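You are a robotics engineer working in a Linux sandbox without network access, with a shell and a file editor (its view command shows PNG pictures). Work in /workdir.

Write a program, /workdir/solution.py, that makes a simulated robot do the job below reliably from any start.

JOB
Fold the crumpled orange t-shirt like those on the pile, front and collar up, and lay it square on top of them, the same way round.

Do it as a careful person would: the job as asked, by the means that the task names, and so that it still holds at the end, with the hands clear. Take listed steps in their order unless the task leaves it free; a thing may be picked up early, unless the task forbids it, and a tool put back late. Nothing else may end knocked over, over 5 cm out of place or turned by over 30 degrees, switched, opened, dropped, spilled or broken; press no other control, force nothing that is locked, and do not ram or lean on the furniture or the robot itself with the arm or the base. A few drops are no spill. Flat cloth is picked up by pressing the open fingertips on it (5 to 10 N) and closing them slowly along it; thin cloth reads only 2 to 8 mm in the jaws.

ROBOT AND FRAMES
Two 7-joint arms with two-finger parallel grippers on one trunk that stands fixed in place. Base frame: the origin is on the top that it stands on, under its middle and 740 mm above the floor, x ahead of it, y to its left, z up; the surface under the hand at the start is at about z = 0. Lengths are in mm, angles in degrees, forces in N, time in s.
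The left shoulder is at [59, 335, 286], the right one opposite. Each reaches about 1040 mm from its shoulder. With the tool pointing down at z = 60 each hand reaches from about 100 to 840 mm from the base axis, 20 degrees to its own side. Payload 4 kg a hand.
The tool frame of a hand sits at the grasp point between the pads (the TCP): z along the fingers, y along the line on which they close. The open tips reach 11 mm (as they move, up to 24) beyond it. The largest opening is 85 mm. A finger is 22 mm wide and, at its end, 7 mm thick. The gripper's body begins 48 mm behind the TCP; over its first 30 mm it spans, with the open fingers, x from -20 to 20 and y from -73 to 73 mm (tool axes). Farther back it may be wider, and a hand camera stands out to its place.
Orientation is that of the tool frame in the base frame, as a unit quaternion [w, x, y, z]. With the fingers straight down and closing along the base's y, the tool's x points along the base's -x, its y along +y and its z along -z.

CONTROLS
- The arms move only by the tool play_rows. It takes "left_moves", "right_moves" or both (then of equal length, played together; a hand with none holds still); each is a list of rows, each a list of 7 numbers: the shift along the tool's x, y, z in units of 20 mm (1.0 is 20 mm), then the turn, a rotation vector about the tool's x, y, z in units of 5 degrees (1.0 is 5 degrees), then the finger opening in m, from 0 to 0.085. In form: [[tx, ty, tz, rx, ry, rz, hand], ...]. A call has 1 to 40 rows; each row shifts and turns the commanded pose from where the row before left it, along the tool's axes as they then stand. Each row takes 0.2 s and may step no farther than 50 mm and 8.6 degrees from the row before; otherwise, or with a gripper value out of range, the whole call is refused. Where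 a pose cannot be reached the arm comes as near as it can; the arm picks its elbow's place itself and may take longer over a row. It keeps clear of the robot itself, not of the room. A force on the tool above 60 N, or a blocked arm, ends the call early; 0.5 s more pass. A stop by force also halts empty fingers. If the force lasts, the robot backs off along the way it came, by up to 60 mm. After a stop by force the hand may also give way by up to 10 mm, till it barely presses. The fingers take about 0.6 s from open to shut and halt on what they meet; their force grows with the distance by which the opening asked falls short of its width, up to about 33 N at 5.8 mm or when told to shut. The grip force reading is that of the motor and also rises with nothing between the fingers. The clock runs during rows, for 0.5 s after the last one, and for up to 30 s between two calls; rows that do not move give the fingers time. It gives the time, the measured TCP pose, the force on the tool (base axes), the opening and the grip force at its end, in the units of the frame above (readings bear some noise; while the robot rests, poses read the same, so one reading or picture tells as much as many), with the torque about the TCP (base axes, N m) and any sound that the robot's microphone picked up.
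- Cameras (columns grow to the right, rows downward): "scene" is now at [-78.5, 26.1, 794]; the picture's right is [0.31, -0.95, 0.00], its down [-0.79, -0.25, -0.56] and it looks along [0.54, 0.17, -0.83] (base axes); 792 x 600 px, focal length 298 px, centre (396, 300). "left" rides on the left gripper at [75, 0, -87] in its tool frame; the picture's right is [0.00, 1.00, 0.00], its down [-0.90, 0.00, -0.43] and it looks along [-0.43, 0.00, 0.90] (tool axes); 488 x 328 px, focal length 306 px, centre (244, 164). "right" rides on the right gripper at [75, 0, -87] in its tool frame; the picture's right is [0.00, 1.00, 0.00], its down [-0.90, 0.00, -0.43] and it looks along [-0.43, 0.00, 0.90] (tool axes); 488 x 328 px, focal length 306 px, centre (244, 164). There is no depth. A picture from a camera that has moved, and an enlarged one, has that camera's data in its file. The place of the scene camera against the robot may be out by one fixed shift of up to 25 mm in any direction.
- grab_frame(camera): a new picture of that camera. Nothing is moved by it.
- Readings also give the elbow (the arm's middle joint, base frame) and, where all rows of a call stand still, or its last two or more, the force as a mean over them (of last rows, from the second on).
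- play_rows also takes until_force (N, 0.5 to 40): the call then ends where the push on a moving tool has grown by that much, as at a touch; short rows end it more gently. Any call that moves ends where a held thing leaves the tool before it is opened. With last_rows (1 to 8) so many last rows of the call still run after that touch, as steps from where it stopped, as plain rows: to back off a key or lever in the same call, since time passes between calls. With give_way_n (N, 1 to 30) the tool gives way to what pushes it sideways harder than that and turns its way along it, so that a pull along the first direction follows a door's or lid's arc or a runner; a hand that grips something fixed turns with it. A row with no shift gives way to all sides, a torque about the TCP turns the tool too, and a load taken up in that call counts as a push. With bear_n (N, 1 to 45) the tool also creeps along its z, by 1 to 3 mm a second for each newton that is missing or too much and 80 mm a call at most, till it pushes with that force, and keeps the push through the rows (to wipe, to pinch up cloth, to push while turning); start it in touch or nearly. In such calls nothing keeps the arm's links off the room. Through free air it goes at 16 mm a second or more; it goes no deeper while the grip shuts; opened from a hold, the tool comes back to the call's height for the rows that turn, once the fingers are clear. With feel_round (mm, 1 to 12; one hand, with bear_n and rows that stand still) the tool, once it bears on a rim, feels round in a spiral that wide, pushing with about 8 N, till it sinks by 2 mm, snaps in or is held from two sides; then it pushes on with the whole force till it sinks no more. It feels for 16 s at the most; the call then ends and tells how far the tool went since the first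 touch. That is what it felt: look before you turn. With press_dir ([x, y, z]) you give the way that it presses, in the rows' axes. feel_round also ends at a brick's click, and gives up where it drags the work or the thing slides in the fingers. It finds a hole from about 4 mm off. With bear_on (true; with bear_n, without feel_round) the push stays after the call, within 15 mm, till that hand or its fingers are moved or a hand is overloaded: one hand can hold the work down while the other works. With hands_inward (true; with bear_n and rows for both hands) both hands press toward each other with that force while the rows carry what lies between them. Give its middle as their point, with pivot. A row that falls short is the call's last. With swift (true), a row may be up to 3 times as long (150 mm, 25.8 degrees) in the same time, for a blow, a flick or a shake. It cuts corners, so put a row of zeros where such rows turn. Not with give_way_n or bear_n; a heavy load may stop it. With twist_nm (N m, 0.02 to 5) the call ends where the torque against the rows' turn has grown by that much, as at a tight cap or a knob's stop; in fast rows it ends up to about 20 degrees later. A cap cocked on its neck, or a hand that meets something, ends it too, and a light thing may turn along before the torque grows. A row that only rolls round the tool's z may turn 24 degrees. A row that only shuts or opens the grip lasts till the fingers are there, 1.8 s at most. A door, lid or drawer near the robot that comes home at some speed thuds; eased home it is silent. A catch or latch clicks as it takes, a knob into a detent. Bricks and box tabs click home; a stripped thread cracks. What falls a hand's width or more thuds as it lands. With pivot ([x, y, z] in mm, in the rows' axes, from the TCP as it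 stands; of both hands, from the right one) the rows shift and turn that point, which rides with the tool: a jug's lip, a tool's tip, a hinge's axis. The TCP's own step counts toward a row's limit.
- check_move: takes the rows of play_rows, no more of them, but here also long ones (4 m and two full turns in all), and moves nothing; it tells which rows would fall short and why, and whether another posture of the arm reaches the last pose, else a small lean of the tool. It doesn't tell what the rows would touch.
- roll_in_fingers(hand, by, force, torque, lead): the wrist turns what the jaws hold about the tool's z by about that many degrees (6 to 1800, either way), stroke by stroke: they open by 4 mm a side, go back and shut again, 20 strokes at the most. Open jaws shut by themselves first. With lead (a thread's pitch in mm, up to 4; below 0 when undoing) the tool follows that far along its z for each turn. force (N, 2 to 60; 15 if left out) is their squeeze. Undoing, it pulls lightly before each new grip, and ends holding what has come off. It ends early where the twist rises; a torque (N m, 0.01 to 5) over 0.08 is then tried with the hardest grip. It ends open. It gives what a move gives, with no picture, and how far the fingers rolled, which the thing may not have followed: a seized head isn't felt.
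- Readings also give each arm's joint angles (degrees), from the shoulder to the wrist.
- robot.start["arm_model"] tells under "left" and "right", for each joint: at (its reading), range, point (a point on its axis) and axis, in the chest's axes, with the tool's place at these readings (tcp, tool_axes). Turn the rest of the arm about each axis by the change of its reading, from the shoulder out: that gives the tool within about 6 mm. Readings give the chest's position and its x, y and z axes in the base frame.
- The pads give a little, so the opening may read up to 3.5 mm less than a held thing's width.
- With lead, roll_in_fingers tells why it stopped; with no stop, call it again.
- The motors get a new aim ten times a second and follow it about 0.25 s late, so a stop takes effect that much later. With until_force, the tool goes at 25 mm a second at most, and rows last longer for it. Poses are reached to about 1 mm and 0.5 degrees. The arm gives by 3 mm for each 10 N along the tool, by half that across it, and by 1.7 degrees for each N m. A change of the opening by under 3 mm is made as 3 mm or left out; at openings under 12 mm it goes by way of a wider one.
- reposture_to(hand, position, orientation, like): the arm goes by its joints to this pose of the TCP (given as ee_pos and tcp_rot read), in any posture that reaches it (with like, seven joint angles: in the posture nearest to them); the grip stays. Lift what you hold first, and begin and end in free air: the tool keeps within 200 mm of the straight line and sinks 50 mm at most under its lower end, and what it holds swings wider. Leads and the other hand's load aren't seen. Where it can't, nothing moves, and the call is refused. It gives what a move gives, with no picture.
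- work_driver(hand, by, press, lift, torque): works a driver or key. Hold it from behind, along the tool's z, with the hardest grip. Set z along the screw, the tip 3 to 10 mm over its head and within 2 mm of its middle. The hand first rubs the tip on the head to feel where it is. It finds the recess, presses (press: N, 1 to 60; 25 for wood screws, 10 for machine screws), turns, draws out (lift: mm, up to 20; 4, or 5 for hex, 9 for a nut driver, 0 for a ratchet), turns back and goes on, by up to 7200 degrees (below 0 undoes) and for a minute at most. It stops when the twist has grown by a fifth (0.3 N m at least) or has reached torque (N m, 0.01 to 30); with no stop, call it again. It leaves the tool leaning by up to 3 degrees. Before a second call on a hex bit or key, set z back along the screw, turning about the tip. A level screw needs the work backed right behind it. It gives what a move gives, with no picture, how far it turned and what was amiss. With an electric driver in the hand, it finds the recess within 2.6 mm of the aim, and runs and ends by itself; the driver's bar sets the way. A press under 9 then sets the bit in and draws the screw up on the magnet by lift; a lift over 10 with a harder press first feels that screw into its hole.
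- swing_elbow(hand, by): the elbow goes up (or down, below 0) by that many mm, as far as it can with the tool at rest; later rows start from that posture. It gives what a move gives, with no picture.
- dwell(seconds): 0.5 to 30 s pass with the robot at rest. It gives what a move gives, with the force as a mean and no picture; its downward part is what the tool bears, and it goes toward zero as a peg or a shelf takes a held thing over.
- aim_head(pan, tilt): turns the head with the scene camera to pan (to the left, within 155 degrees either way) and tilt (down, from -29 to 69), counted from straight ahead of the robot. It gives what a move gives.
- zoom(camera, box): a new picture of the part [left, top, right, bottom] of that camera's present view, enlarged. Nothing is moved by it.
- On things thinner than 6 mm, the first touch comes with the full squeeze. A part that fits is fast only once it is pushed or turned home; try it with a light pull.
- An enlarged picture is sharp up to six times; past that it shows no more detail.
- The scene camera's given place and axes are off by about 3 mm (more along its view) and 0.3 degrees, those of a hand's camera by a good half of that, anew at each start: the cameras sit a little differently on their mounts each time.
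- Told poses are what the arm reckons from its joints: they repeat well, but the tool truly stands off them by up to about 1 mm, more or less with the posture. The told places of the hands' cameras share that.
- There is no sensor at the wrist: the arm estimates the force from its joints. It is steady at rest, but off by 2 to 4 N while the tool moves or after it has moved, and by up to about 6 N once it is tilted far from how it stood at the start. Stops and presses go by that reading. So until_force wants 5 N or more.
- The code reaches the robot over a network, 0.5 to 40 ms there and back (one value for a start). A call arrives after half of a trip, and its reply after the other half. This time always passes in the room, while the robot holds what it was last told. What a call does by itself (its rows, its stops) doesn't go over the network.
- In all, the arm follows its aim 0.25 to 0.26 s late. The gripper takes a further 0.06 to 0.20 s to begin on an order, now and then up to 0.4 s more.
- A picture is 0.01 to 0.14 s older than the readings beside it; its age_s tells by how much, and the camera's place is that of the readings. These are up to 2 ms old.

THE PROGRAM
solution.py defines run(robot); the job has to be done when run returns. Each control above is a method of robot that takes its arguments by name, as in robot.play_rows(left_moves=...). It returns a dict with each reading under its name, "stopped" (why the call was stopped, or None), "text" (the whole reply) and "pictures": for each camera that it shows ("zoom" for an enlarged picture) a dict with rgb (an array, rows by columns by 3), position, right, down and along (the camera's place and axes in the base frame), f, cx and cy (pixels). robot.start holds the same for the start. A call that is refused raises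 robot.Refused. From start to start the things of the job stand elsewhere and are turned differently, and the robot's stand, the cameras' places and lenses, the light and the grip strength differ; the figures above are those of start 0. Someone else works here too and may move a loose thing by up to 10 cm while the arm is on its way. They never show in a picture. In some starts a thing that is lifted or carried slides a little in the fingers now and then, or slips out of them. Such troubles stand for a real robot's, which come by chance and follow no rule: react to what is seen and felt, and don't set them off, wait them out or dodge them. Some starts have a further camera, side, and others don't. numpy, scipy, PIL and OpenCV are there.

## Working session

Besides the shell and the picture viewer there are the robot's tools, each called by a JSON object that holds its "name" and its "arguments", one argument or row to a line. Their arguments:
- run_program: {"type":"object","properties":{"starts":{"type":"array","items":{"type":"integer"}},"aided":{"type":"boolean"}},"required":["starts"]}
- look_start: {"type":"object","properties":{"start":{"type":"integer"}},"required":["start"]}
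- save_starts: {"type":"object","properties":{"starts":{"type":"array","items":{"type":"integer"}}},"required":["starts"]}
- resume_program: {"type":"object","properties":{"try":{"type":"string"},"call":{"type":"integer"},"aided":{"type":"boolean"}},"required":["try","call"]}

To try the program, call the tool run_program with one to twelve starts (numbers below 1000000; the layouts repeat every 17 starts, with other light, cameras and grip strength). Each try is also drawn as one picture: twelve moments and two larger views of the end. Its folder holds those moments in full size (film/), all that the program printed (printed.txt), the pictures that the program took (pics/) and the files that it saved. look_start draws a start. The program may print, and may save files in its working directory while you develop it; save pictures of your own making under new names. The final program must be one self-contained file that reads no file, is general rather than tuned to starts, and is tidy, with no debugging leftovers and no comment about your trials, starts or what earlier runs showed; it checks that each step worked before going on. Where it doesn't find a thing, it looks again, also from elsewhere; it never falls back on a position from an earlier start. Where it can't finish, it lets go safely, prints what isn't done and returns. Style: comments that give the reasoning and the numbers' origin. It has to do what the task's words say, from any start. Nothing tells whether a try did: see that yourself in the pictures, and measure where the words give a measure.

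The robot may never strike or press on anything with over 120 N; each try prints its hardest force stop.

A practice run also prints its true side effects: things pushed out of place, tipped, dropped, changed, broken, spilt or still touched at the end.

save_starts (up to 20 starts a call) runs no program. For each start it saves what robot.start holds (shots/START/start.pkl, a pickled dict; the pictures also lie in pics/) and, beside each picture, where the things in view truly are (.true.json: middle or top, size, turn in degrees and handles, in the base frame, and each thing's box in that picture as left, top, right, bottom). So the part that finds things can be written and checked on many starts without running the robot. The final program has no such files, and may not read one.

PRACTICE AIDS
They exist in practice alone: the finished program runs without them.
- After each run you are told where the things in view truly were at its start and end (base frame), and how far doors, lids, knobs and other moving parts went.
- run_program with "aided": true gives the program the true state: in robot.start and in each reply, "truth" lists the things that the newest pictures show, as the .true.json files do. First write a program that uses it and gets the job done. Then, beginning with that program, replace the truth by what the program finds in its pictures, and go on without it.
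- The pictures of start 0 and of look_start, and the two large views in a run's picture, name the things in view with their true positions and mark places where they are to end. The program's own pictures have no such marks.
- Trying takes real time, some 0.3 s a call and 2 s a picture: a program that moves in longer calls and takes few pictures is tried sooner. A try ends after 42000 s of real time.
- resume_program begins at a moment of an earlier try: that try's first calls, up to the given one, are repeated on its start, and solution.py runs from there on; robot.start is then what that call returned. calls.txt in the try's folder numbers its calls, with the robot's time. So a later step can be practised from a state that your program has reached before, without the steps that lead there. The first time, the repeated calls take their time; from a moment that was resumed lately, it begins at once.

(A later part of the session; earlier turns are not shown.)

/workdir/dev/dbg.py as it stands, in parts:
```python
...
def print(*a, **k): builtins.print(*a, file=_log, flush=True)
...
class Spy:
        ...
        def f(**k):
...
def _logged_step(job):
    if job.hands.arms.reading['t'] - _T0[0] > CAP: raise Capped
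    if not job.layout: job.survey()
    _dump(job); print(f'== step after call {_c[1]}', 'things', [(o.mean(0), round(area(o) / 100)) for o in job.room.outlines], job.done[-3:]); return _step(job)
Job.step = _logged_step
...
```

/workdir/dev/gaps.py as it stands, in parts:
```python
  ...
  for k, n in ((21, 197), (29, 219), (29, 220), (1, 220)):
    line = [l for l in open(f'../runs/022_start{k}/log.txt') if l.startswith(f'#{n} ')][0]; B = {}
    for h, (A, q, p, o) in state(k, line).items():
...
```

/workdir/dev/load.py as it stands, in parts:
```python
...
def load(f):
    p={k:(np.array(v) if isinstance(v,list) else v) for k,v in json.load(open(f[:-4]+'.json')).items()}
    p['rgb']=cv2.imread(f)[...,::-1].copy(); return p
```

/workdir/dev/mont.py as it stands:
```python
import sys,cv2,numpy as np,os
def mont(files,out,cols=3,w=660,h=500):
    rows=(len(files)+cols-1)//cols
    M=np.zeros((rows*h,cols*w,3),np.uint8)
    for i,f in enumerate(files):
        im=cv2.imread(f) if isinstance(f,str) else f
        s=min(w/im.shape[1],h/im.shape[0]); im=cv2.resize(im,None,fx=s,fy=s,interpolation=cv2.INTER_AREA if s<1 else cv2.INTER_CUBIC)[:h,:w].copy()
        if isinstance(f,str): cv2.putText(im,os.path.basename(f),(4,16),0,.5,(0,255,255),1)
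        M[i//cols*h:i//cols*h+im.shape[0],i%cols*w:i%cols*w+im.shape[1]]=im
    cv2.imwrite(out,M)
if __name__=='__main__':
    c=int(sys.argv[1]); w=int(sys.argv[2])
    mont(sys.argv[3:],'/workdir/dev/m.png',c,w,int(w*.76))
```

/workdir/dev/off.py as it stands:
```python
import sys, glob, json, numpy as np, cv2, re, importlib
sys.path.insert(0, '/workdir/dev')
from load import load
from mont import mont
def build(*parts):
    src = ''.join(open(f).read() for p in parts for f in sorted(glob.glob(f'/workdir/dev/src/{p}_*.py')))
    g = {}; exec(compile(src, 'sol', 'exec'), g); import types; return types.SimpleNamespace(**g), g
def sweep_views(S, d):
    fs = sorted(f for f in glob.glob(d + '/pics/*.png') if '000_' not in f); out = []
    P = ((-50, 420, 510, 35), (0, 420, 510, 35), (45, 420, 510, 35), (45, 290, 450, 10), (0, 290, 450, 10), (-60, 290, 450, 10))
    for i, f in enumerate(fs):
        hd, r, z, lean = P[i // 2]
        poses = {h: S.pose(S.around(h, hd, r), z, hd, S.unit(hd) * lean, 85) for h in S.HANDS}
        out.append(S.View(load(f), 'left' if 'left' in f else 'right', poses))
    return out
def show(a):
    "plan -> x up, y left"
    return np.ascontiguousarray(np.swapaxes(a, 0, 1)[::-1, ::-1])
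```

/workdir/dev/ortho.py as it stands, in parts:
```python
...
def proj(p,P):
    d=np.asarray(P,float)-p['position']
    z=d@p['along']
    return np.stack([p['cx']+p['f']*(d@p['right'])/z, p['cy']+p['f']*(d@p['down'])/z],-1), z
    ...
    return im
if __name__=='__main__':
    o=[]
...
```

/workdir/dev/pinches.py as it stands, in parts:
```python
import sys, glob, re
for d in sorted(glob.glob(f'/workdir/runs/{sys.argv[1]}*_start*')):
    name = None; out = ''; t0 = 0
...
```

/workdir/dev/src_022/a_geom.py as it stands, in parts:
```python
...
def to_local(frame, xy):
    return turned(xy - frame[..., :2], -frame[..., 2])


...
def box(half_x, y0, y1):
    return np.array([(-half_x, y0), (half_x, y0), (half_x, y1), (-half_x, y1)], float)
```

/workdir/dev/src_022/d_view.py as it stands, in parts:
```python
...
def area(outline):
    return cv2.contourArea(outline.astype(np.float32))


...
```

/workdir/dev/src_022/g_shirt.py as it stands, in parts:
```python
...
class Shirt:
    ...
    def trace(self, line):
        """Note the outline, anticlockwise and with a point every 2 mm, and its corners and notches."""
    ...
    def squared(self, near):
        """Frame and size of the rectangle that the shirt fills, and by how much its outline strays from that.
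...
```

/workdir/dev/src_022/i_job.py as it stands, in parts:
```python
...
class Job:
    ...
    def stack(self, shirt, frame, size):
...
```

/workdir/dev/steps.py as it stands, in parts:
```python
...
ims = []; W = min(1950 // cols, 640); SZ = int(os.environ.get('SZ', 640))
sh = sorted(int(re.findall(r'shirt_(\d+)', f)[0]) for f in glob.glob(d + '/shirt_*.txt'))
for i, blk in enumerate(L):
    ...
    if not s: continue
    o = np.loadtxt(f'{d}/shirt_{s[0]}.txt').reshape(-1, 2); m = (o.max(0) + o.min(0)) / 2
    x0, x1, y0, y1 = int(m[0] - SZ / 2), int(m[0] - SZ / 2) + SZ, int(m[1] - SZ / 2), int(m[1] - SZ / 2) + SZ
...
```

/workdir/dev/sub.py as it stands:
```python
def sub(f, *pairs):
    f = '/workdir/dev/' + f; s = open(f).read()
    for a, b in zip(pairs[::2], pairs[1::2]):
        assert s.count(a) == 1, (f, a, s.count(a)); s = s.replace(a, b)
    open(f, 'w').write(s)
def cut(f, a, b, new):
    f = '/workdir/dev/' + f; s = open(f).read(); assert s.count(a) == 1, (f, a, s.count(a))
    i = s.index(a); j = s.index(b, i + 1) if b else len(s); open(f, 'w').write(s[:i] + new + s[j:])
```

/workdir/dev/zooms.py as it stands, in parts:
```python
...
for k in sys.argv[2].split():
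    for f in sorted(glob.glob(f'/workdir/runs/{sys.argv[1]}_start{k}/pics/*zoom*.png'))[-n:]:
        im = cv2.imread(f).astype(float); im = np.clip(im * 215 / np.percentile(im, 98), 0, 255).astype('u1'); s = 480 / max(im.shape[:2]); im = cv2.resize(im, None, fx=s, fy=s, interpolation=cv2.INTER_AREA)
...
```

```bash
cd /workdir/dev; cat load.py ortho.py; cat > stereo.py <<'E'
"""stereo.py run 'k:i ...': height maps from pairs of enlarged pictures (i counts pairs, -1 = last)"""
from off import *
from scipy import ndimage as ni
def warp(pic, X, Y, z):
    P = np.stack([X, Y, z + 0 * X], -1) - pic['position']; A = np.array([pic['right'], pic['down'], pic['along']]); s = P @ A.T
    u = (pic['cx'] - .5 + pic['f'] * s[..., 0] / s[..., 2]).astype('f4'); v = (pic['cy'] - .5 + pic['f'] * s[..., 1] / s[..., 2]).astype('f4')
    return cv2.remap(pic['rgb'].astype('f4'), u, v, cv2.INTER_LINEAR)
def height(a, b, base, half=150):
    cs = []
    for p in (a, b):
        r, g_, bl = np.moveaxis(p['rgb'].astype(float) + 1, -1, 0); m = (bl < .48 * r) & (g_ > .42 * r) & (g_ < .9 * r) & (r > 25); v, u = np.nonzero(m)
        ray = np.c_[(u - p['cx']) / p['f'], (v - p['cy']) / p['f'], 1 + 0 * u] @ np.array([p['right'], p['down'], p['along']]); cs.append((p['position'][:2] + ray[:, :2] * (base + 20 - p['position'][2]) / ray[:, 2:]).mean(0))
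    c = np.mean(cs, 0); Y, X = np.meshgrid(c[1] + np.arange(half, -half, -1.), c[0] + np.arange(half, -half, -1.)); zs = np.arange(base - 4, base + 62, 1.5); C = []
    for z in zs:
        I = [np.log(warp(p, X, Y, z).sum(-1) + 5) for p in (a, b)]; I = [ni.gaussian_filter(i, .8) - ni.gaussian_filter(i, 4) for i in I]; f = lambda x: ni.gaussian_filter(x, 5)
        C.append(f(I[0] * I[1]) / np.sqrt(f(I[0] ** 2) * f(I[1] ** 2) + 1e-9))
    C = ni.gaussian_filter(np.array(C), (.7, 2, 2)); Z = ni.median_filter(zs[C.argmax(0)], 7); im = warp(a, X, Y, Z); r, g_, bl = np.moveaxis(im + 1, -1, 0)
    m = ni.binary_erosion(ni.binary_fill_holes(ni.binary_opening((bl < .55 * r) & (g_ < .9 * r), iterations=2)), iterations=4) & (C.max(0) > .35)
    return Z - base, m, im
if __name__ == '__main__':
    ims = []
    for w in sys.argv[2].split():
        k, i = w.split(':'); d = f'/workdir/runs/{sys.argv[1]}_start{k}'; fs = sorted(glob.glob(d + '/pics/*zoom*.png')); a, b = [load(f) for f in fs[::-1][-2 * int(i) - 2:][:2][::-1]]
        for p in (a, b): p['position'] = np.array(p['position'])
        best = max((height(a, b, base) for base in (0, 42)), key=lambda r: (r[1] & (r[0] > 8) & (r[0] < 45)).sum()); Z, m, im = best
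        col = cv2.applyColorMap(np.clip(Z * 5, 0, 255).astype('u1'), cv2.COLORMAP_JET) * m[..., None]
        im = np.clip(im * 215 / np.percentile(im, 98), 0, 255).astype('u1')[..., ::-1].copy(); cv2.putText(im, w + ' ' + str(np.percentile(Z[m], (10, 50, 90, 99)).round()), (2, 12), 0, .45, (0, 255, 255), 1); ims += [im, col.astype('u1')]
    mont(ims, 'm.png', 6, 300, 300)
E
python3 stereo.py 022 "2:-1 9:-1 11:-1 19:-1 14:-1 29:-1 2:-4 11:-4 19:-4 14:-2 9:-4 6:-1"
```

```text
import json,cv2,numpy as np
def load(f):
    p={k:(np.array(v) if isinstance(v,list) else v) for k,v in json.load(open(f[:-4]+'.json')).items()}
    p['rgb']=cv2.imread(f)[...,::-1].copy(); return p
import numpy as np, cv2, pickle, json
def proj(p,P):
    d=np.asarray(P,float)-p['position']
    z=d@p['along']
    return np.stack([p['cx']+p['f']*(d@p['right'])/z, p['cy']+p['f']*(d@p['down'])/z],-1), z
def ortho(p,x0,x1,y0,y1,s=2,z=0,grid=100):
    xs=np.arange(x1,x0,-s); ys=np.arange(y1,y0,-s)
    X,Y=np.meshgrid(xs,ys,indexing='ij')
    uv,zz=proj(p,np.stack([X,Y,np.full(X.shape,z)],-1))
    uv[zz<10]=-1
    im=cv2.remap(p['rgb'],uv[...,0].astype('f')-.5,uv[...,1].astype('f')-.5,cv2.INTER_LINEAR)
    if grid:
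        for x in range(int(np.ceil(x0/grid))*grid,x1,grid):
            r=int((x1-x)/s); im[r%len(im),::4]=(255,255,0); cv2.putText(im,str(x),(2,r),0,.4,(255,255,0))
        for y in range(int(np.ceil(y0/grid))*grid,y1,grid):
            c=int((y1-y)/s); im[::4,c%im.shape[1]]=(255,255,0); cv2.putText(im,str(y),(c,12),0,.4,(255,255,0))
    return im
if __name__=='__main__':
    o=[]
    for k in (0,2):
        s=pickle.load(open(f'shots/{k}/start.pkl','rb'))
        o.append(ortho(s['pictures']['scene'],-600,1100,-1000,1100,2))
    cv2.imwrite('dev/o.png',np.hstack(o)[...,::-1])Traceback (most recent call last):
  File "/workdir/dev/stereo.py", line 23, in <module>
    k, i = w.split(':'); d = f'/workdir/runs/{sys.argv[1]}_start{k}'; fs = sorted(glob.glob(d + '/pics/*zoom*.png')); a, b = [load(f) for f in fs[::-1][-2 * int(i) - 2:][:2][::-1]]
                                                                                                                      ^^^^
ValueError: not enough values to unpack (expected 2, got 0)
```

View /workdir/dev/m.png

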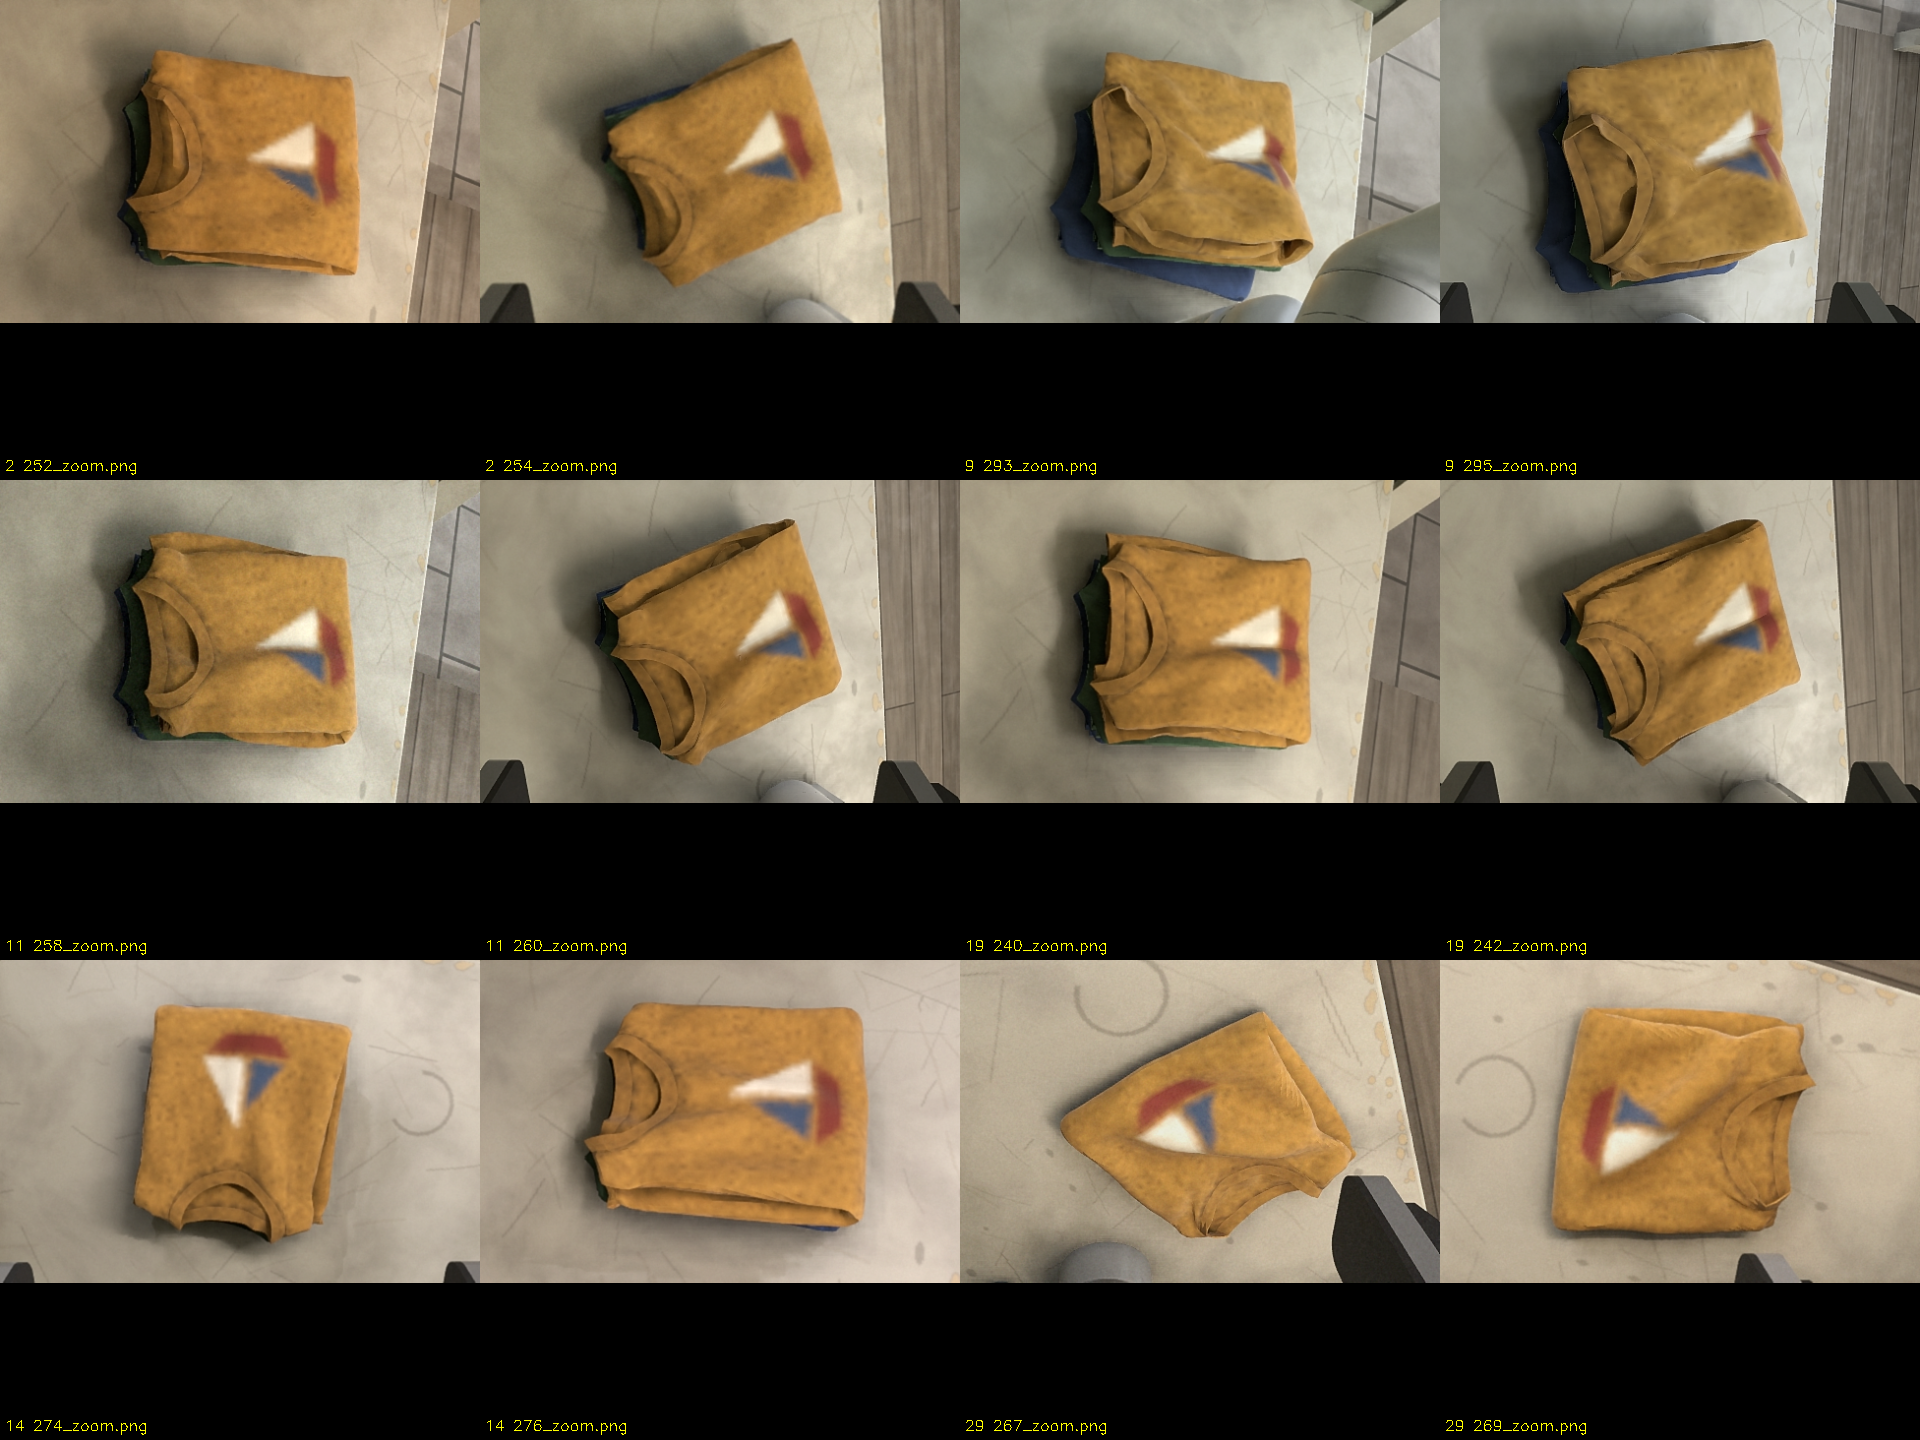

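```bash
cd /workdir/dev; rm m.png; for k in 2 9 11 19 14 29 6; do echo $k $(ls ../runs/022_start$k/pics | grep zoom.png); done; python3 - <<'E'
from sub import *
sub('stereo.py', "[load(f) for f in fs[::-1][-2 * int(i) - 2:][:2][::-1]]", "[load(f) for f in fs[2 * int(i):][:2]]")
E
python3 stereo.py 022 "2:-1 9:-1 11:-1 19:-1 14:-1 29:-1 2:0 11:0 19:0 14:0 9:0 6:-1"
```

```text
2 201_zoom.png 203_zoom.png 233_zoom.png 235_zoom.png 240_zoom.png 242_zoom.png 252_zoom.png 254_zoom.png
9 235_zoom.png 237_zoom.png 274_zoom.png 276_zoom.png 280_zoom.png 282_zoom.png 293_zoom.png 295_zoom.png
11 207_zoom.png 209_zoom.png 240_zoom.png 242_zoom.png 246_zoom.png 248_zoom.png 258_zoom.png 260_zoom.png
19 189_zoom.png 191_zoom.png 221_zoom.png 223_zoom.png 227_zoom.png 229_zoom.png 240_zoom.png 242_zoom.png
14 247_zoom.png 249_zoom.png 274_zoom.png 276_zoom.png
29 267_zoom.png 269_zoom.png
6Traceback (most recent call last):
  File "/workdir/dev/stereo.py", line 23, in <module>
    k, i = w.split(':'); d = f'/workdir/runs/{sys.argv[1]}_start{k}'; fs = sorted(glob.glob(d + '/pics/*zoom*.png')); a, b = [load(f) for f in fs[2 * int(i):][:2]]
                                                                                                                      ^^^^
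ValueError: not enough values to unpack (expected 2, got 0)
```

```bash
cd /workdir/dev; python3 stereo.py 022 "2:-1 9:-1 11:-1 19:-1 14:-1 29:-1 2:0 11:0 19:0 14:0 9:0"
```

```text
(no output)
```

View /workdir/dev/m.png

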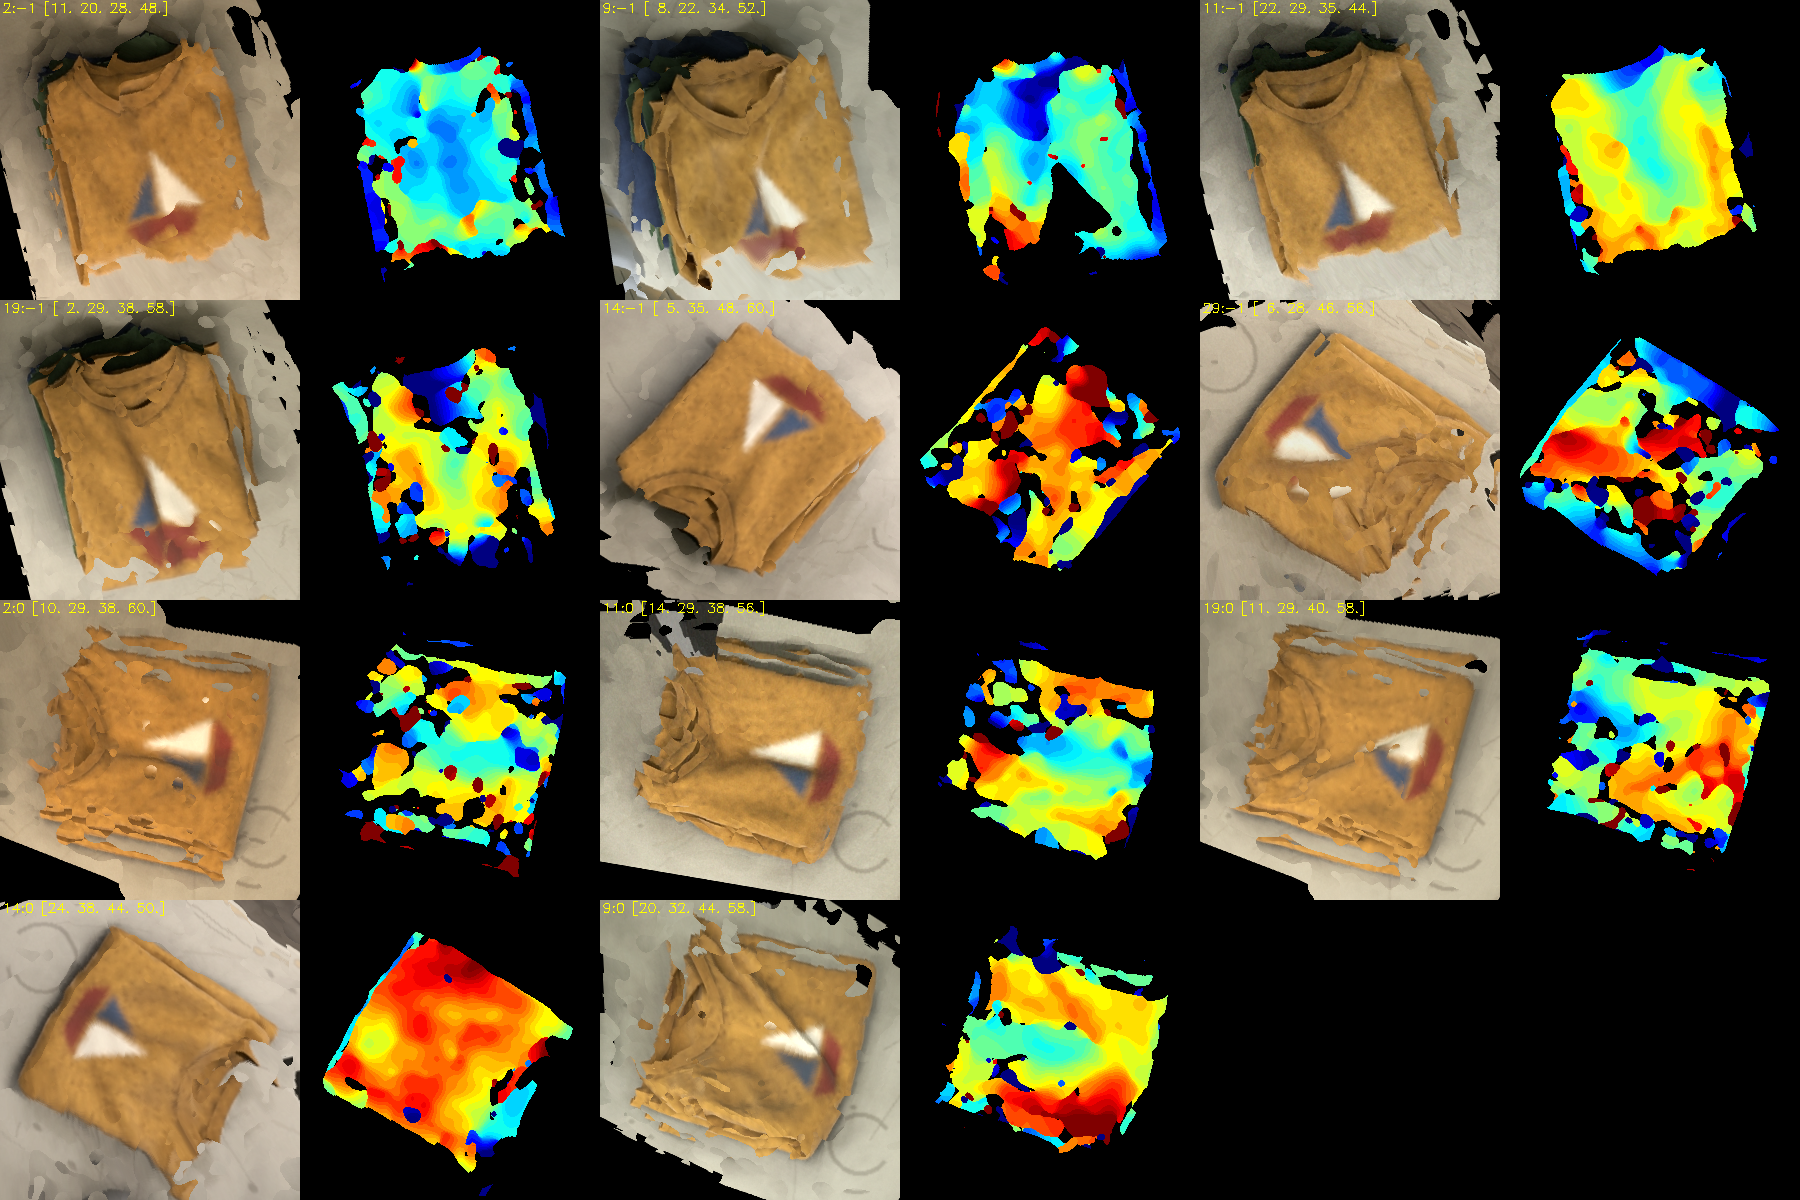

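```bash
cd /workdir/dev; python3 -c "
import json,glob
for t in json.load(open(sorted(glob.glob('/workdir/shots/0/pics/*scene.true.json'))[0])): print(t)
" 2>&1 | cut -c1-600; ls ../runs/022_start14/pics | tail -8; cat > meas.py <<'E'
"""meas.py run: packets' outlines in their own frame"""
from off import *
S, g = build('[a-i]'); np.set_printoptions(precision=0, suppress=True, linewidth=250); ims = []
for d in sorted(glob.glob(f'/workdir/runs/{sys.argv[1]}*_start*')):
    L = open(d + '/log.txt').read().split('== step after call ')[1:]
    sh = sorted(int(re.findall(r'shirt_(\d+)', f)[0]) for f in glob.glob(d + '/shirt_*.txt'))
    for i, blk in enumerate(L):
        c0 = int(blk.split()[0]); s = [k for k in sh if c0 < k]; done = re.findall(r"'(\w+)'", blk.split('\n')[0]); m = re.search(r'squared \[array\(\[(.*?)\]', blk)
        if not s or not m or done[-1] not in sys.argv[2].split(): continue
        T = object.__new__(S.Shirt); T.trace(np.loadtxt(f'{d}/shirt_{s[0]}.txt').reshape(-1, 2))
        fr, size = T.squared(float(m[1].split(',')[2]))[:2]; loc = S.to_local(fr, T.outline); off = (abs(loc) - size / 2).max(1)
        print(d[14:], i, done[-1], size, 'full', np.ptp(loc, axis=0), 'out', np.r_[loc.max(0), -loc.min(0)] - np.tile(size / 2, 2), 'in', round(-off.min()), 'fill', round(S.area(np.clip(loc, -size / 2, size / 2)) / size.prod(), 3))
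        im = np.zeros((500 if size[1] > 300 else 280, 260, 3), 'u1'); px = lambda p: np.rint(p * (1, -1) + (130, len(im) / 2)).astype('i4')
        cv2.polylines(im, [px(S.box(size[0] / 2, -size[1] / 2, size[1] / 2))], True, (90, 90, 90)); cv2.polylines(im, [px(loc)], True, (0, 160, 255)); cv2.putText(im, f'{d[19:]} {i} {done[-1]}', (60, 140), 0, .45, (0, 255, 255), 1); ims.append(im)
mont(ims, 'm.png', 7, 260, len(ims[0]))
E
python3 meas.py 022 "half stack"
```

```text
time_s
things
273_left.json
273_left.png
274_zoom.json
274_zoom.png
275_right.json
275_right.png
276_zoom.json
276_zoom.png
022_start11 9 half [187. 201.] full [193. 208.] out [2. 2. 4. 5.] in 9 fill 0.964
022_start11 10 stack [192. 209.] full [195. 220.] out [2. 9. 2. 2.] in 12 fill 0.967
022_start14 11 half [192. 206.] full [199. 218.] out [ 2.  2.  5. 10.] in 6 fill 0.98
022_start14 12 stack [188. 212.] full [192. 219.] out [2. 5. 2. 2.] in 12 fill 0.974
022_start19 8 half [190. 206.] full [193. 213.] out [2. 2. 1. 5.] in 6 fill 0.984
022_start19 9 stack [187. 208.] full [198. 220.] out [6. 8. 5. 3.] in 8 fill 0.974
022_start2 9 half [183. 208.] full [193. 217.] out [4. 3. 6. 6.] in 10 fill 0.964
022_start2 10 stack [188. 207.] full [193. 220.] out [ 2. 11.  3.  2.] in 8 fill 0.976
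022_start29 12 half [196. 205.] full [200. 218.] out [ 1.  3.  2. 10.] in 14 fill 0.963
022_start5 10 half [220. 214.] full [240. 222.] out [14.  3.  6.  6.] in 22 fill 0.934
022_start6 12 half [194. 210.] full [201. 237.] out [ 1.  3.  6. 24.] in 12 fill 0.967
022_start9 11 half [189. 202.] full [195. 211.] out [3. 2. 3. 7.] in 10 fill 0.967
022_start9 12 stack [190. 207.] full [194. 217.] out [4. 7. 1. 3.] in 14 fill 0.973
```

View /workdir/dev/m.png

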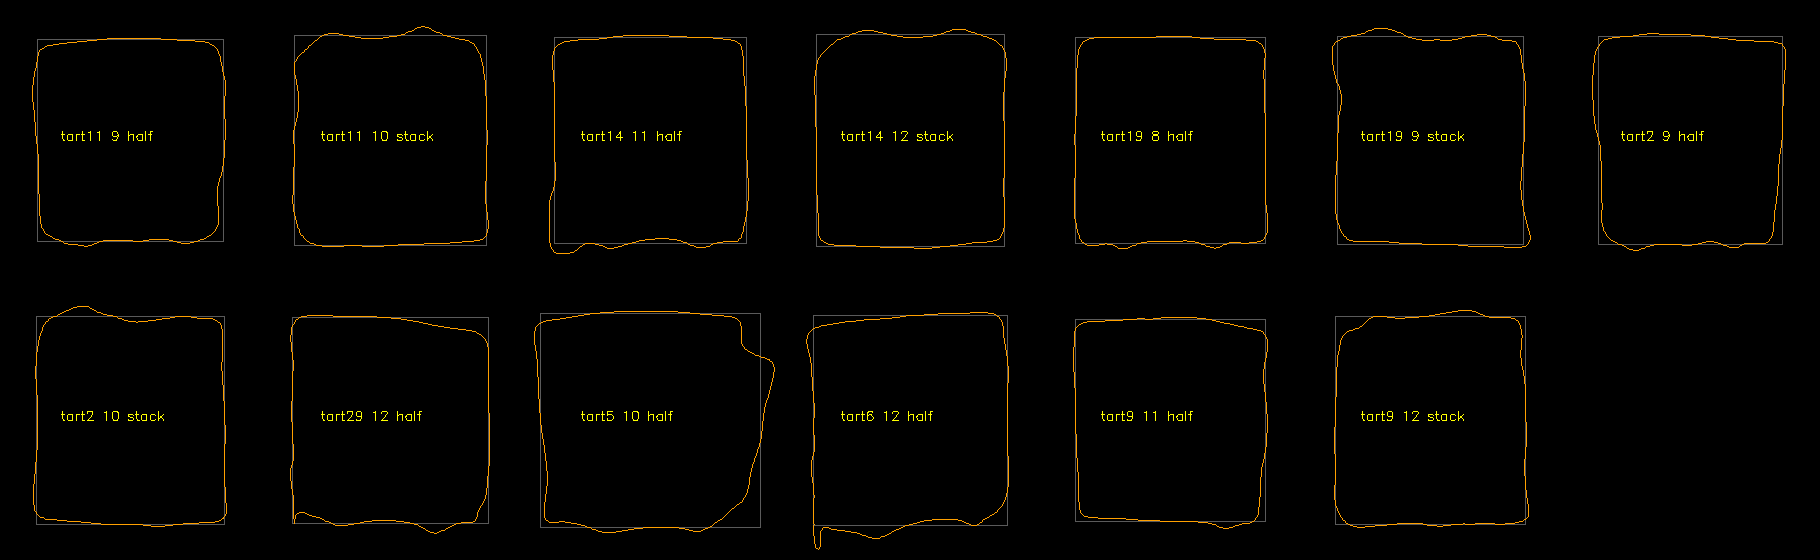

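```bash
cd /workdir/dev; ls; wc -l src/*; cat src/a_geom.py src/b_arm.py
```

```text
build.sh
dbg.py
drift.py
e1.py
e10.py
e11.py
e12.py
e2.py
e3.py
e4.py
e5.py
e6.py
e7.py
e8.py
e9.py
fake.py
folds.py
gaps.py
k1.py
k2.py
k3.py
keep
kin.py
last.sh
lib0.py
lib1.py
lib2.py
load.py
log.txt
m.png
m0.png
m1.png
m2.png
meas.py
mont.py
o.png
o0.txt
o2.txt
off.py
ortho.py
pick.py
pinches.py
s1.py
show.sh
src
src_019
src_021
src_022
steps.py
stereo.py
sub.py
sum.sh
sum2.sh
t1.py
t10.py
t11.py
t12.py
t13.py
t14.py
t2.py
t3.py
t4.py
t5.py
t6.py
t7.py
t8.py
t8all.sh
t9.py
why.py
zooms.py
   98 src/a_geom.py
  187 src/b_arm.py
  138 src/c_robot.py
  146 src/d_view.py
  142 src/e_room.py
  303 src/f_plan.py
  123 src/g_shirt.py
  288 src/h_hands.py
  252 src/i_job.py
 1677 total
"""Fold a crumpled t-shirt with two arms and lay it square on its pile.

Lengths are in mm and angles in degrees, in the robot's base frame.
"""
from contextlib import suppress

import cv2
import numpy as np
from scipy import ndimage
from scipy.spatial.transform import Rotation

HANDS = ('left', 'right')
OTHER = {'left': 'right', 'right': 'left'}


class Trouble(Exception):
    """A step did not work; the caller lets go, looks again and starts over."""


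# ---------------------------------------------------------------- geometry
# A frame is (x, y, turn) on the table.  A pose is seven numbers: the point
# between the fingertips (3), the bearing in which the hand camera stands out,
# the tilt of the fingers from straight down (a vector, 2) and the opening.

def unit(angle):
    return np.stack([np.cos(np.radians(angle)), np.sin(np.radians(angle))], -1)


def bearing(v):
    return np.degrees(np.arctan2(v[..., 1], v[..., 0]))


def wrap(angle, period=360):
    return (angle + period / 2) % period - period / 2


def length(v):
    return np.sqrt(dot(v, v))


def dot(a, b):
    return np.einsum('...i,...i->...', a, b)


def at(xy, z):
    xy = np.asarray(xy, float)
    return np.concatenate([xy, np.broadcast_to(z, xy.shape[:-1])[..., None]], -1)


def turned(v, angle):
    v, (c, s) = np.asarray(v, float), np.moveaxis(unit(angle), -1, 0)
    return np.stack([c * v[..., 0] - s * v[..., 1], s * v[..., 0] + c * v[..., 1]], -1)


def to_world(frame, xy):
    return frame[..., :2] + turned(xy, frame[..., 2])


def to_local(frame, xy):
    return turned(xy - frame[..., :2], -frame[..., 2])


def pose(xy, z, camera, tilt=(0, 0), opening=0):
    return np.array([*xy, z, camera, *tilt, opening], float)


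def placed(frame, local):
    """Poses given in a frame, as poses in the base frame."""
    xy = to_world(frame, local[..., :2])
    out = np.array(np.broadcast_to(local, xy.shape[:-1] + (7,)))
    out[..., :2], out[..., 4:6] = xy, turned(local[..., 4:6], frame[..., 2])
    out[..., 3] += frame[..., 2]
    return out


def changed(old, shift=(0, 0), z=None, opening=None):
    new = old.copy()
    new[:2] += shift
    new[2] = old[2] if z is None else z
    new[6] = old[6] if opening is None else opening
    return new


def grid(*axes):
    return np.stack(np.meshgrid(*axes, indexing='ij'), -1).reshape(-1, len(axes)).astype(float)


def border(corners, step):
    """Points along a closed polygon, at most `step` apart."""
    corners = np.asarray(corners, float)
    return np.concatenate([np.linspace(a, b, int(length(b - a) // step) + 1, endpoint=False)
                           for a, b in zip(corners, np.roll(corners, -1, 0))])


def box(half_x, y0, y1):
    return np.array([(-half_x, y0), (half_x, y0), (half_x, y1), (-half_x, y1)], float)


# --------------------------------------------------------------- arm model
# Shoulders and link lengths are those of the robot's arm model.  Each arm is
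# kept in an upright plane, elbow up, and is wrapped in balls for clearance.
SHOULDER = {'left': np.array([60., 330, 286]), 'right': np.array([60., -330, 286])}
UPPER_ARM, FOREARM, WRIST_TO_TCP = 421, 314, 310
CAMERA_AT = np.array([75., 0, -87])
BALLS = np.array([50, 50, 50, 48, 48, 48, 46, 45, 40, 26, 26, 28, 28], float)
STRAY = np.array([7, 14, 20, 14, 7] + [0] * 8)     # the elbow does not quite keep to that plane
ELBOW, WRIST = 2, 5            # the numbers of their balls
POSTS = ((60, 330, 50, 330), (60, -330, 50, 330), (0, 0, 42, 200), (-40, 0, 40, 900))  # x, y, radius, top
SHELF_HEIGHT, SHELF_DEPTH = 775, 195   # room left for what hangs on a wall above the work
LIMIT = 9                      # each term of the strain reaches this at its hard limit


def tip_length(opening):
    """The fingertips swing forward as they close: 11 mm past the TCP open, 24 mm shut."""
    return np.interp(opening, [20, 40, 60, 85], [24, 22.8, 19, 11])


def tool_axes(poses):
    tilt = np.radians(poses[..., 4:6])
    size = length(tilt)
    z = at(tilt * np.sinc(size / np.pi)[..., None], -np.cos(size))
    level = at(unit(poses[..., 3]), 0)
    x = level - (dot(level, z) / (1 + np.cos(size)))[..., None] * (z - [0, 0, 1])
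    return x, np.cross(z, x), z


def tool_frame(poses):
    """TCP and rotation matrix of poses."""
    x, y, z = tool_axes(poses)
    return poses[..., :3] - tip_length(poses[..., 6:]) * z, np.stack([x, y, z], -1)


def heading(hand, point):
    return bearing(point[..., :2] - SHOULDER[hand][:2])


def around(hand, angle, radius):
    return SHOULDER[hand][:2] + unit(angle) * np.asarray(radius)[..., None]


def excess(value, easy, hard):
    """0 up to the easy value, LIMIT at the hard one, and steep beyond that."""
    share = np.maximum((value - easy) / (hard - easy), 0)
    return LIMIT * (share ** 2 + 10 * np.maximum(share - 1, 0))


def posture(hand, poses):
    """Balls round the arm, strain on its joints, and the direction of its forearm with its three bends."""
    x, y, z = tool_axes(poses)
    tcp = poses[..., :3] - tip_length(poses[..., 6:]) * z
    wrist = tcp - WRIST_TO_TCP * z
    line = wrist - SHOULDER[hand]
    reach, radius = length(line), length(line[..., :2]) + 1e-6
    cosine = (UPPER_ARM ** 2 + reach ** 2 - FOREARM ** 2) / (2 * UPPER_ARM * reach)
    rise = np.arctan2(line[..., 2], radius) + np.arccos(np.clip(cosine, -1, 1))
    upper = at(line[..., :2] * (np.cos(rise) / radius)[..., None], np.sin(rise))
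    elbow = SHOULDER[hand] + UPPER_ARM * upper
    fore = (wrist - elbow) / length(wrist - elbow)[..., None]
    bends = np.degrees([np.pi / 2 - rise, np.arccos(np.clip(dot(upper, fore), -1, 1)),
                        np.arccos(np.clip(dot(fore, z), -1, 1))])
    roll = np.degrees(np.arctan2(dot(fore, y), dot(fore, x)))
    # The joint ranges allow a reach of 243 to 735, a wrist bend of 117 and a
    # roll of 175.  A straight wrist, or one above the shoulder, is singular, and
    # an upper arm that leans back does not follow when the hand swings round.
    strain = (excess(reach, 700, 730) + excess(reach, 292, 258) + excess(radius, 140, 70) + excess(bends[0], 10, -15)
              + excess(bends[2], 102, 115) + excess(bends[2], 25, 0) + excess(abs(roll), 150, 175)
              + excess(z[..., 2] - fore[..., 2], -.1, .3))
    spread = (18 + poses[..., 6:] / 3) * y
    balls = np.stack([elbow - 280 * upper, elbow - 140 * upper, elbow, elbow + 105 * fore, elbow + 210 * fore, wrist,
                      tcp - 225 * z, tcp - 150 * z, tcp - 95 * z, tcp - 50 * z + spread, tcp - 50 * z - spread,
                      tcp - 100 * z + 72 * x + 22 * y, tcp - 100 * z + 72 * x - 22 * y], -2)
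    return balls, strain, (fore, bends)


def joint_angles(hand, goal):
    """The seven joints' angles at a pose, with the arm in its upright plane."""
    balls, _, (fore, (shoulder, elbow, wrist)) = posture(hand, goal)
    x, y, z = tool_axes(goal)
    turn, sign = heading(hand, balls[WRIST]), -1 if hand == 'left' else 1
    normal = at(unit(turn + 90), 0)
    twist, roll = np.degrees(np.arctan2([z @ normal, fore @ y], [z @ np.cross(normal, fore), fore @ x]))
    return np.array([sign * turn, shoulder, 0, elbow, -sign * twist, wrist, sign * roll])


def strain_of(hand, poses, walls):
    """Balls and strain of poses, counting the walls, the table and the robot's own posts."""
    balls, strain, _ = posture(hand, poses)
    height = balls[..., 2]
    gap = height - BALLS + 15                       # the table is the best known of them
    for normal, offset in walls:
        to_wall = offset - balls[..., :2] @ normal - BALLS - STRAY
        to_shelf = np.maximum(to_wall - SHELF_DEPTH, SHELF_HEIGHT - height - BALLS) + 20
        gap = np.minimum(gap, np.minimum(to_wall, to_shelf))
    for x, y, radius, top in POSTS:
        first = WRIST + 1 if y == SHOULDER[hand][1] else 0
        to_post = length(at(balls[..., :2] - (x, y), np.maximum(height - top, 0))) - BALLS - radius
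        gap[..., first:] = np.minimum(gap, to_post)[..., first:]
    return balls, strain + excess(gap.min(-1), 50, 5)


def crowding(balls, others):
    """Strain from the nearness of the two arms."""
    balls, others, radii = (part.astype(np.float32) for part in (balls, others, BALLS + STRAY))
    square = (dot(balls, balls)[..., :, None] + dot(others, others)[..., None, :]
              - 2 * balls @ np.swapaxes(others, -1, -2))
    gap = np.sqrt(np.maximum(square, 0)) - (radii[:, None] + radii)
    return excess(gap.reshape(*gap.shape[:-2], -1).min(-1), 45, 5)


def with_tilts(poses, tilts):
    out = np.array(np.broadcast_to(poses[..., None, :], poses.shape[:-1] + (tilts.shape[-2], 7)))
    out[..., 4:6] += tilts
    return out


def eased(hand, poses, walls, keep, over=None):
    """Each pose with the `keep` extra tilts that suit the arm best; their balls and their strain.

    Fingers that are to pinch come down from the poses `over` these.  They may tip
    only about the line on which they close, so that both still meet the table.
    """
    if over is not None:
        amounts = np.array([0, 7, -7, 14, -14, 22, -22])
        tilts, price = amounts[:, None] * unit(poses[..., 3:4]), (amounts / 14) ** 2
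    else:
        amounts = np.array([(0, 0), (15, 0), (30, 0), (45, 0), (58, 0), (-15, 0), (-30, 0),
                            (0, 18), (0, -18), (30, 25), (30, -25)])
        tilts, price = turned(amounts, heading(hand, poses)[..., None]), (length(amounts) / 40) ** 2
    options = with_tilts(poses, tilts)
    balls, strain = strain_of(hand, options, walls)
    if over is not None:
        strain = np.maximum(strain, strain_of(hand, with_tilts(over, tilts), walls)[1])
    best = (*np.indices(strain.shape[:-1] + (keep,))[:-1], np.argsort(strain + price)[..., :keep])
    return options[best], balls[best], (strain + price)[best]


TILTS = np.array(sorted((t for t in grid(*[np.arange(-64, 65, 8)] * 2) if length(t) < 66), key=length))
TILT_CHANGE = (length(TILTS[:, None] - TILTS) / 16) ** 2


def relieved(tracks, walls, still, exact):
    """Tilt the hands along their tracks so that the arms reach and keep clear.

    The tilts are chosen for a whole track at once (dynamic programming), one arm
    after the other.  Returns the tracks and the worst strain left on them.
    """
    tracks, moving = dict(tracks), [h for h in HANDS if h not in still]
    options = {h: with_tilts(tracks[h], TILTS) for h in moving}
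    fits = {h: strain_of(h, options[h], walls) for h in moving}
    for turn, hand in enumerate(moving + moving[:-1]):
        balls, strain = fits[hand]
        if turn or len(moving) == 1:
            strain = strain + crowding(balls, posture(OTHER[hand], tracks[OTHER[hand]])[0][:, None])
        cost = strain + (length(TILTS) / 40) ** 2
        cost[0, 1:] = 1e9
        cost[-1, 1:] += 1e9 * exact
        total, came = cost[0], []
        for row in cost[1:]:
            through = total + TILT_CHANGE
            came.append(through.argmin(1))
            total = through.min(1) + row
        choice = [total.argmin()]
        for back in came[::-1]:
            choice.insert(0, back[choice[0]])
        tilt = TILTS[choice]
        tilt[1:-1] = (tilt[:-2] + 2 * tilt[1:-1] + tilt[2:]) / 4
        tracks[hand] = options[hand][:, 0].copy()
        tracks[hand][:, 4:6] += tilt
    fits = {h: strain_of(h, tracks[h], walls) for h in HANDS}
    strain = np.maximum(np.max([fits[h][1] for h in moving], 0), crowding(fits['left'][0], fits['right'][0]))
    return tracks, strain[1:].max() - max(strain[0] - LIMIT / 2, 0)   # a way out of a tight spot is allowed


def paced(tracks, step, turn=8.):
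    """Resample both tracks so that no row shifts by more than `step` or turns by more than `turn`."""
    effort = 1e-6
    for track in tracks.values():
        tcp, axes = tool_frame(track)
        angle = np.degrees(Rotation.from_matrix(np.swapaxes(axes[:-1], 1, 2) @ axes[1:]).magnitude())
        effort = np.maximum(effort, np.maximum(length(np.diff(tcp, axis=0)) / step, angle / turn))
    clock = np.r_[0, np.cumsum(effort)]
    times = np.linspace(0, clock[-1], int(clock[-1]) + 2)
    return {h: np.stack([np.interp(times, clock, column) for column in track.T], 1) for h, track in tracks.items()}
```

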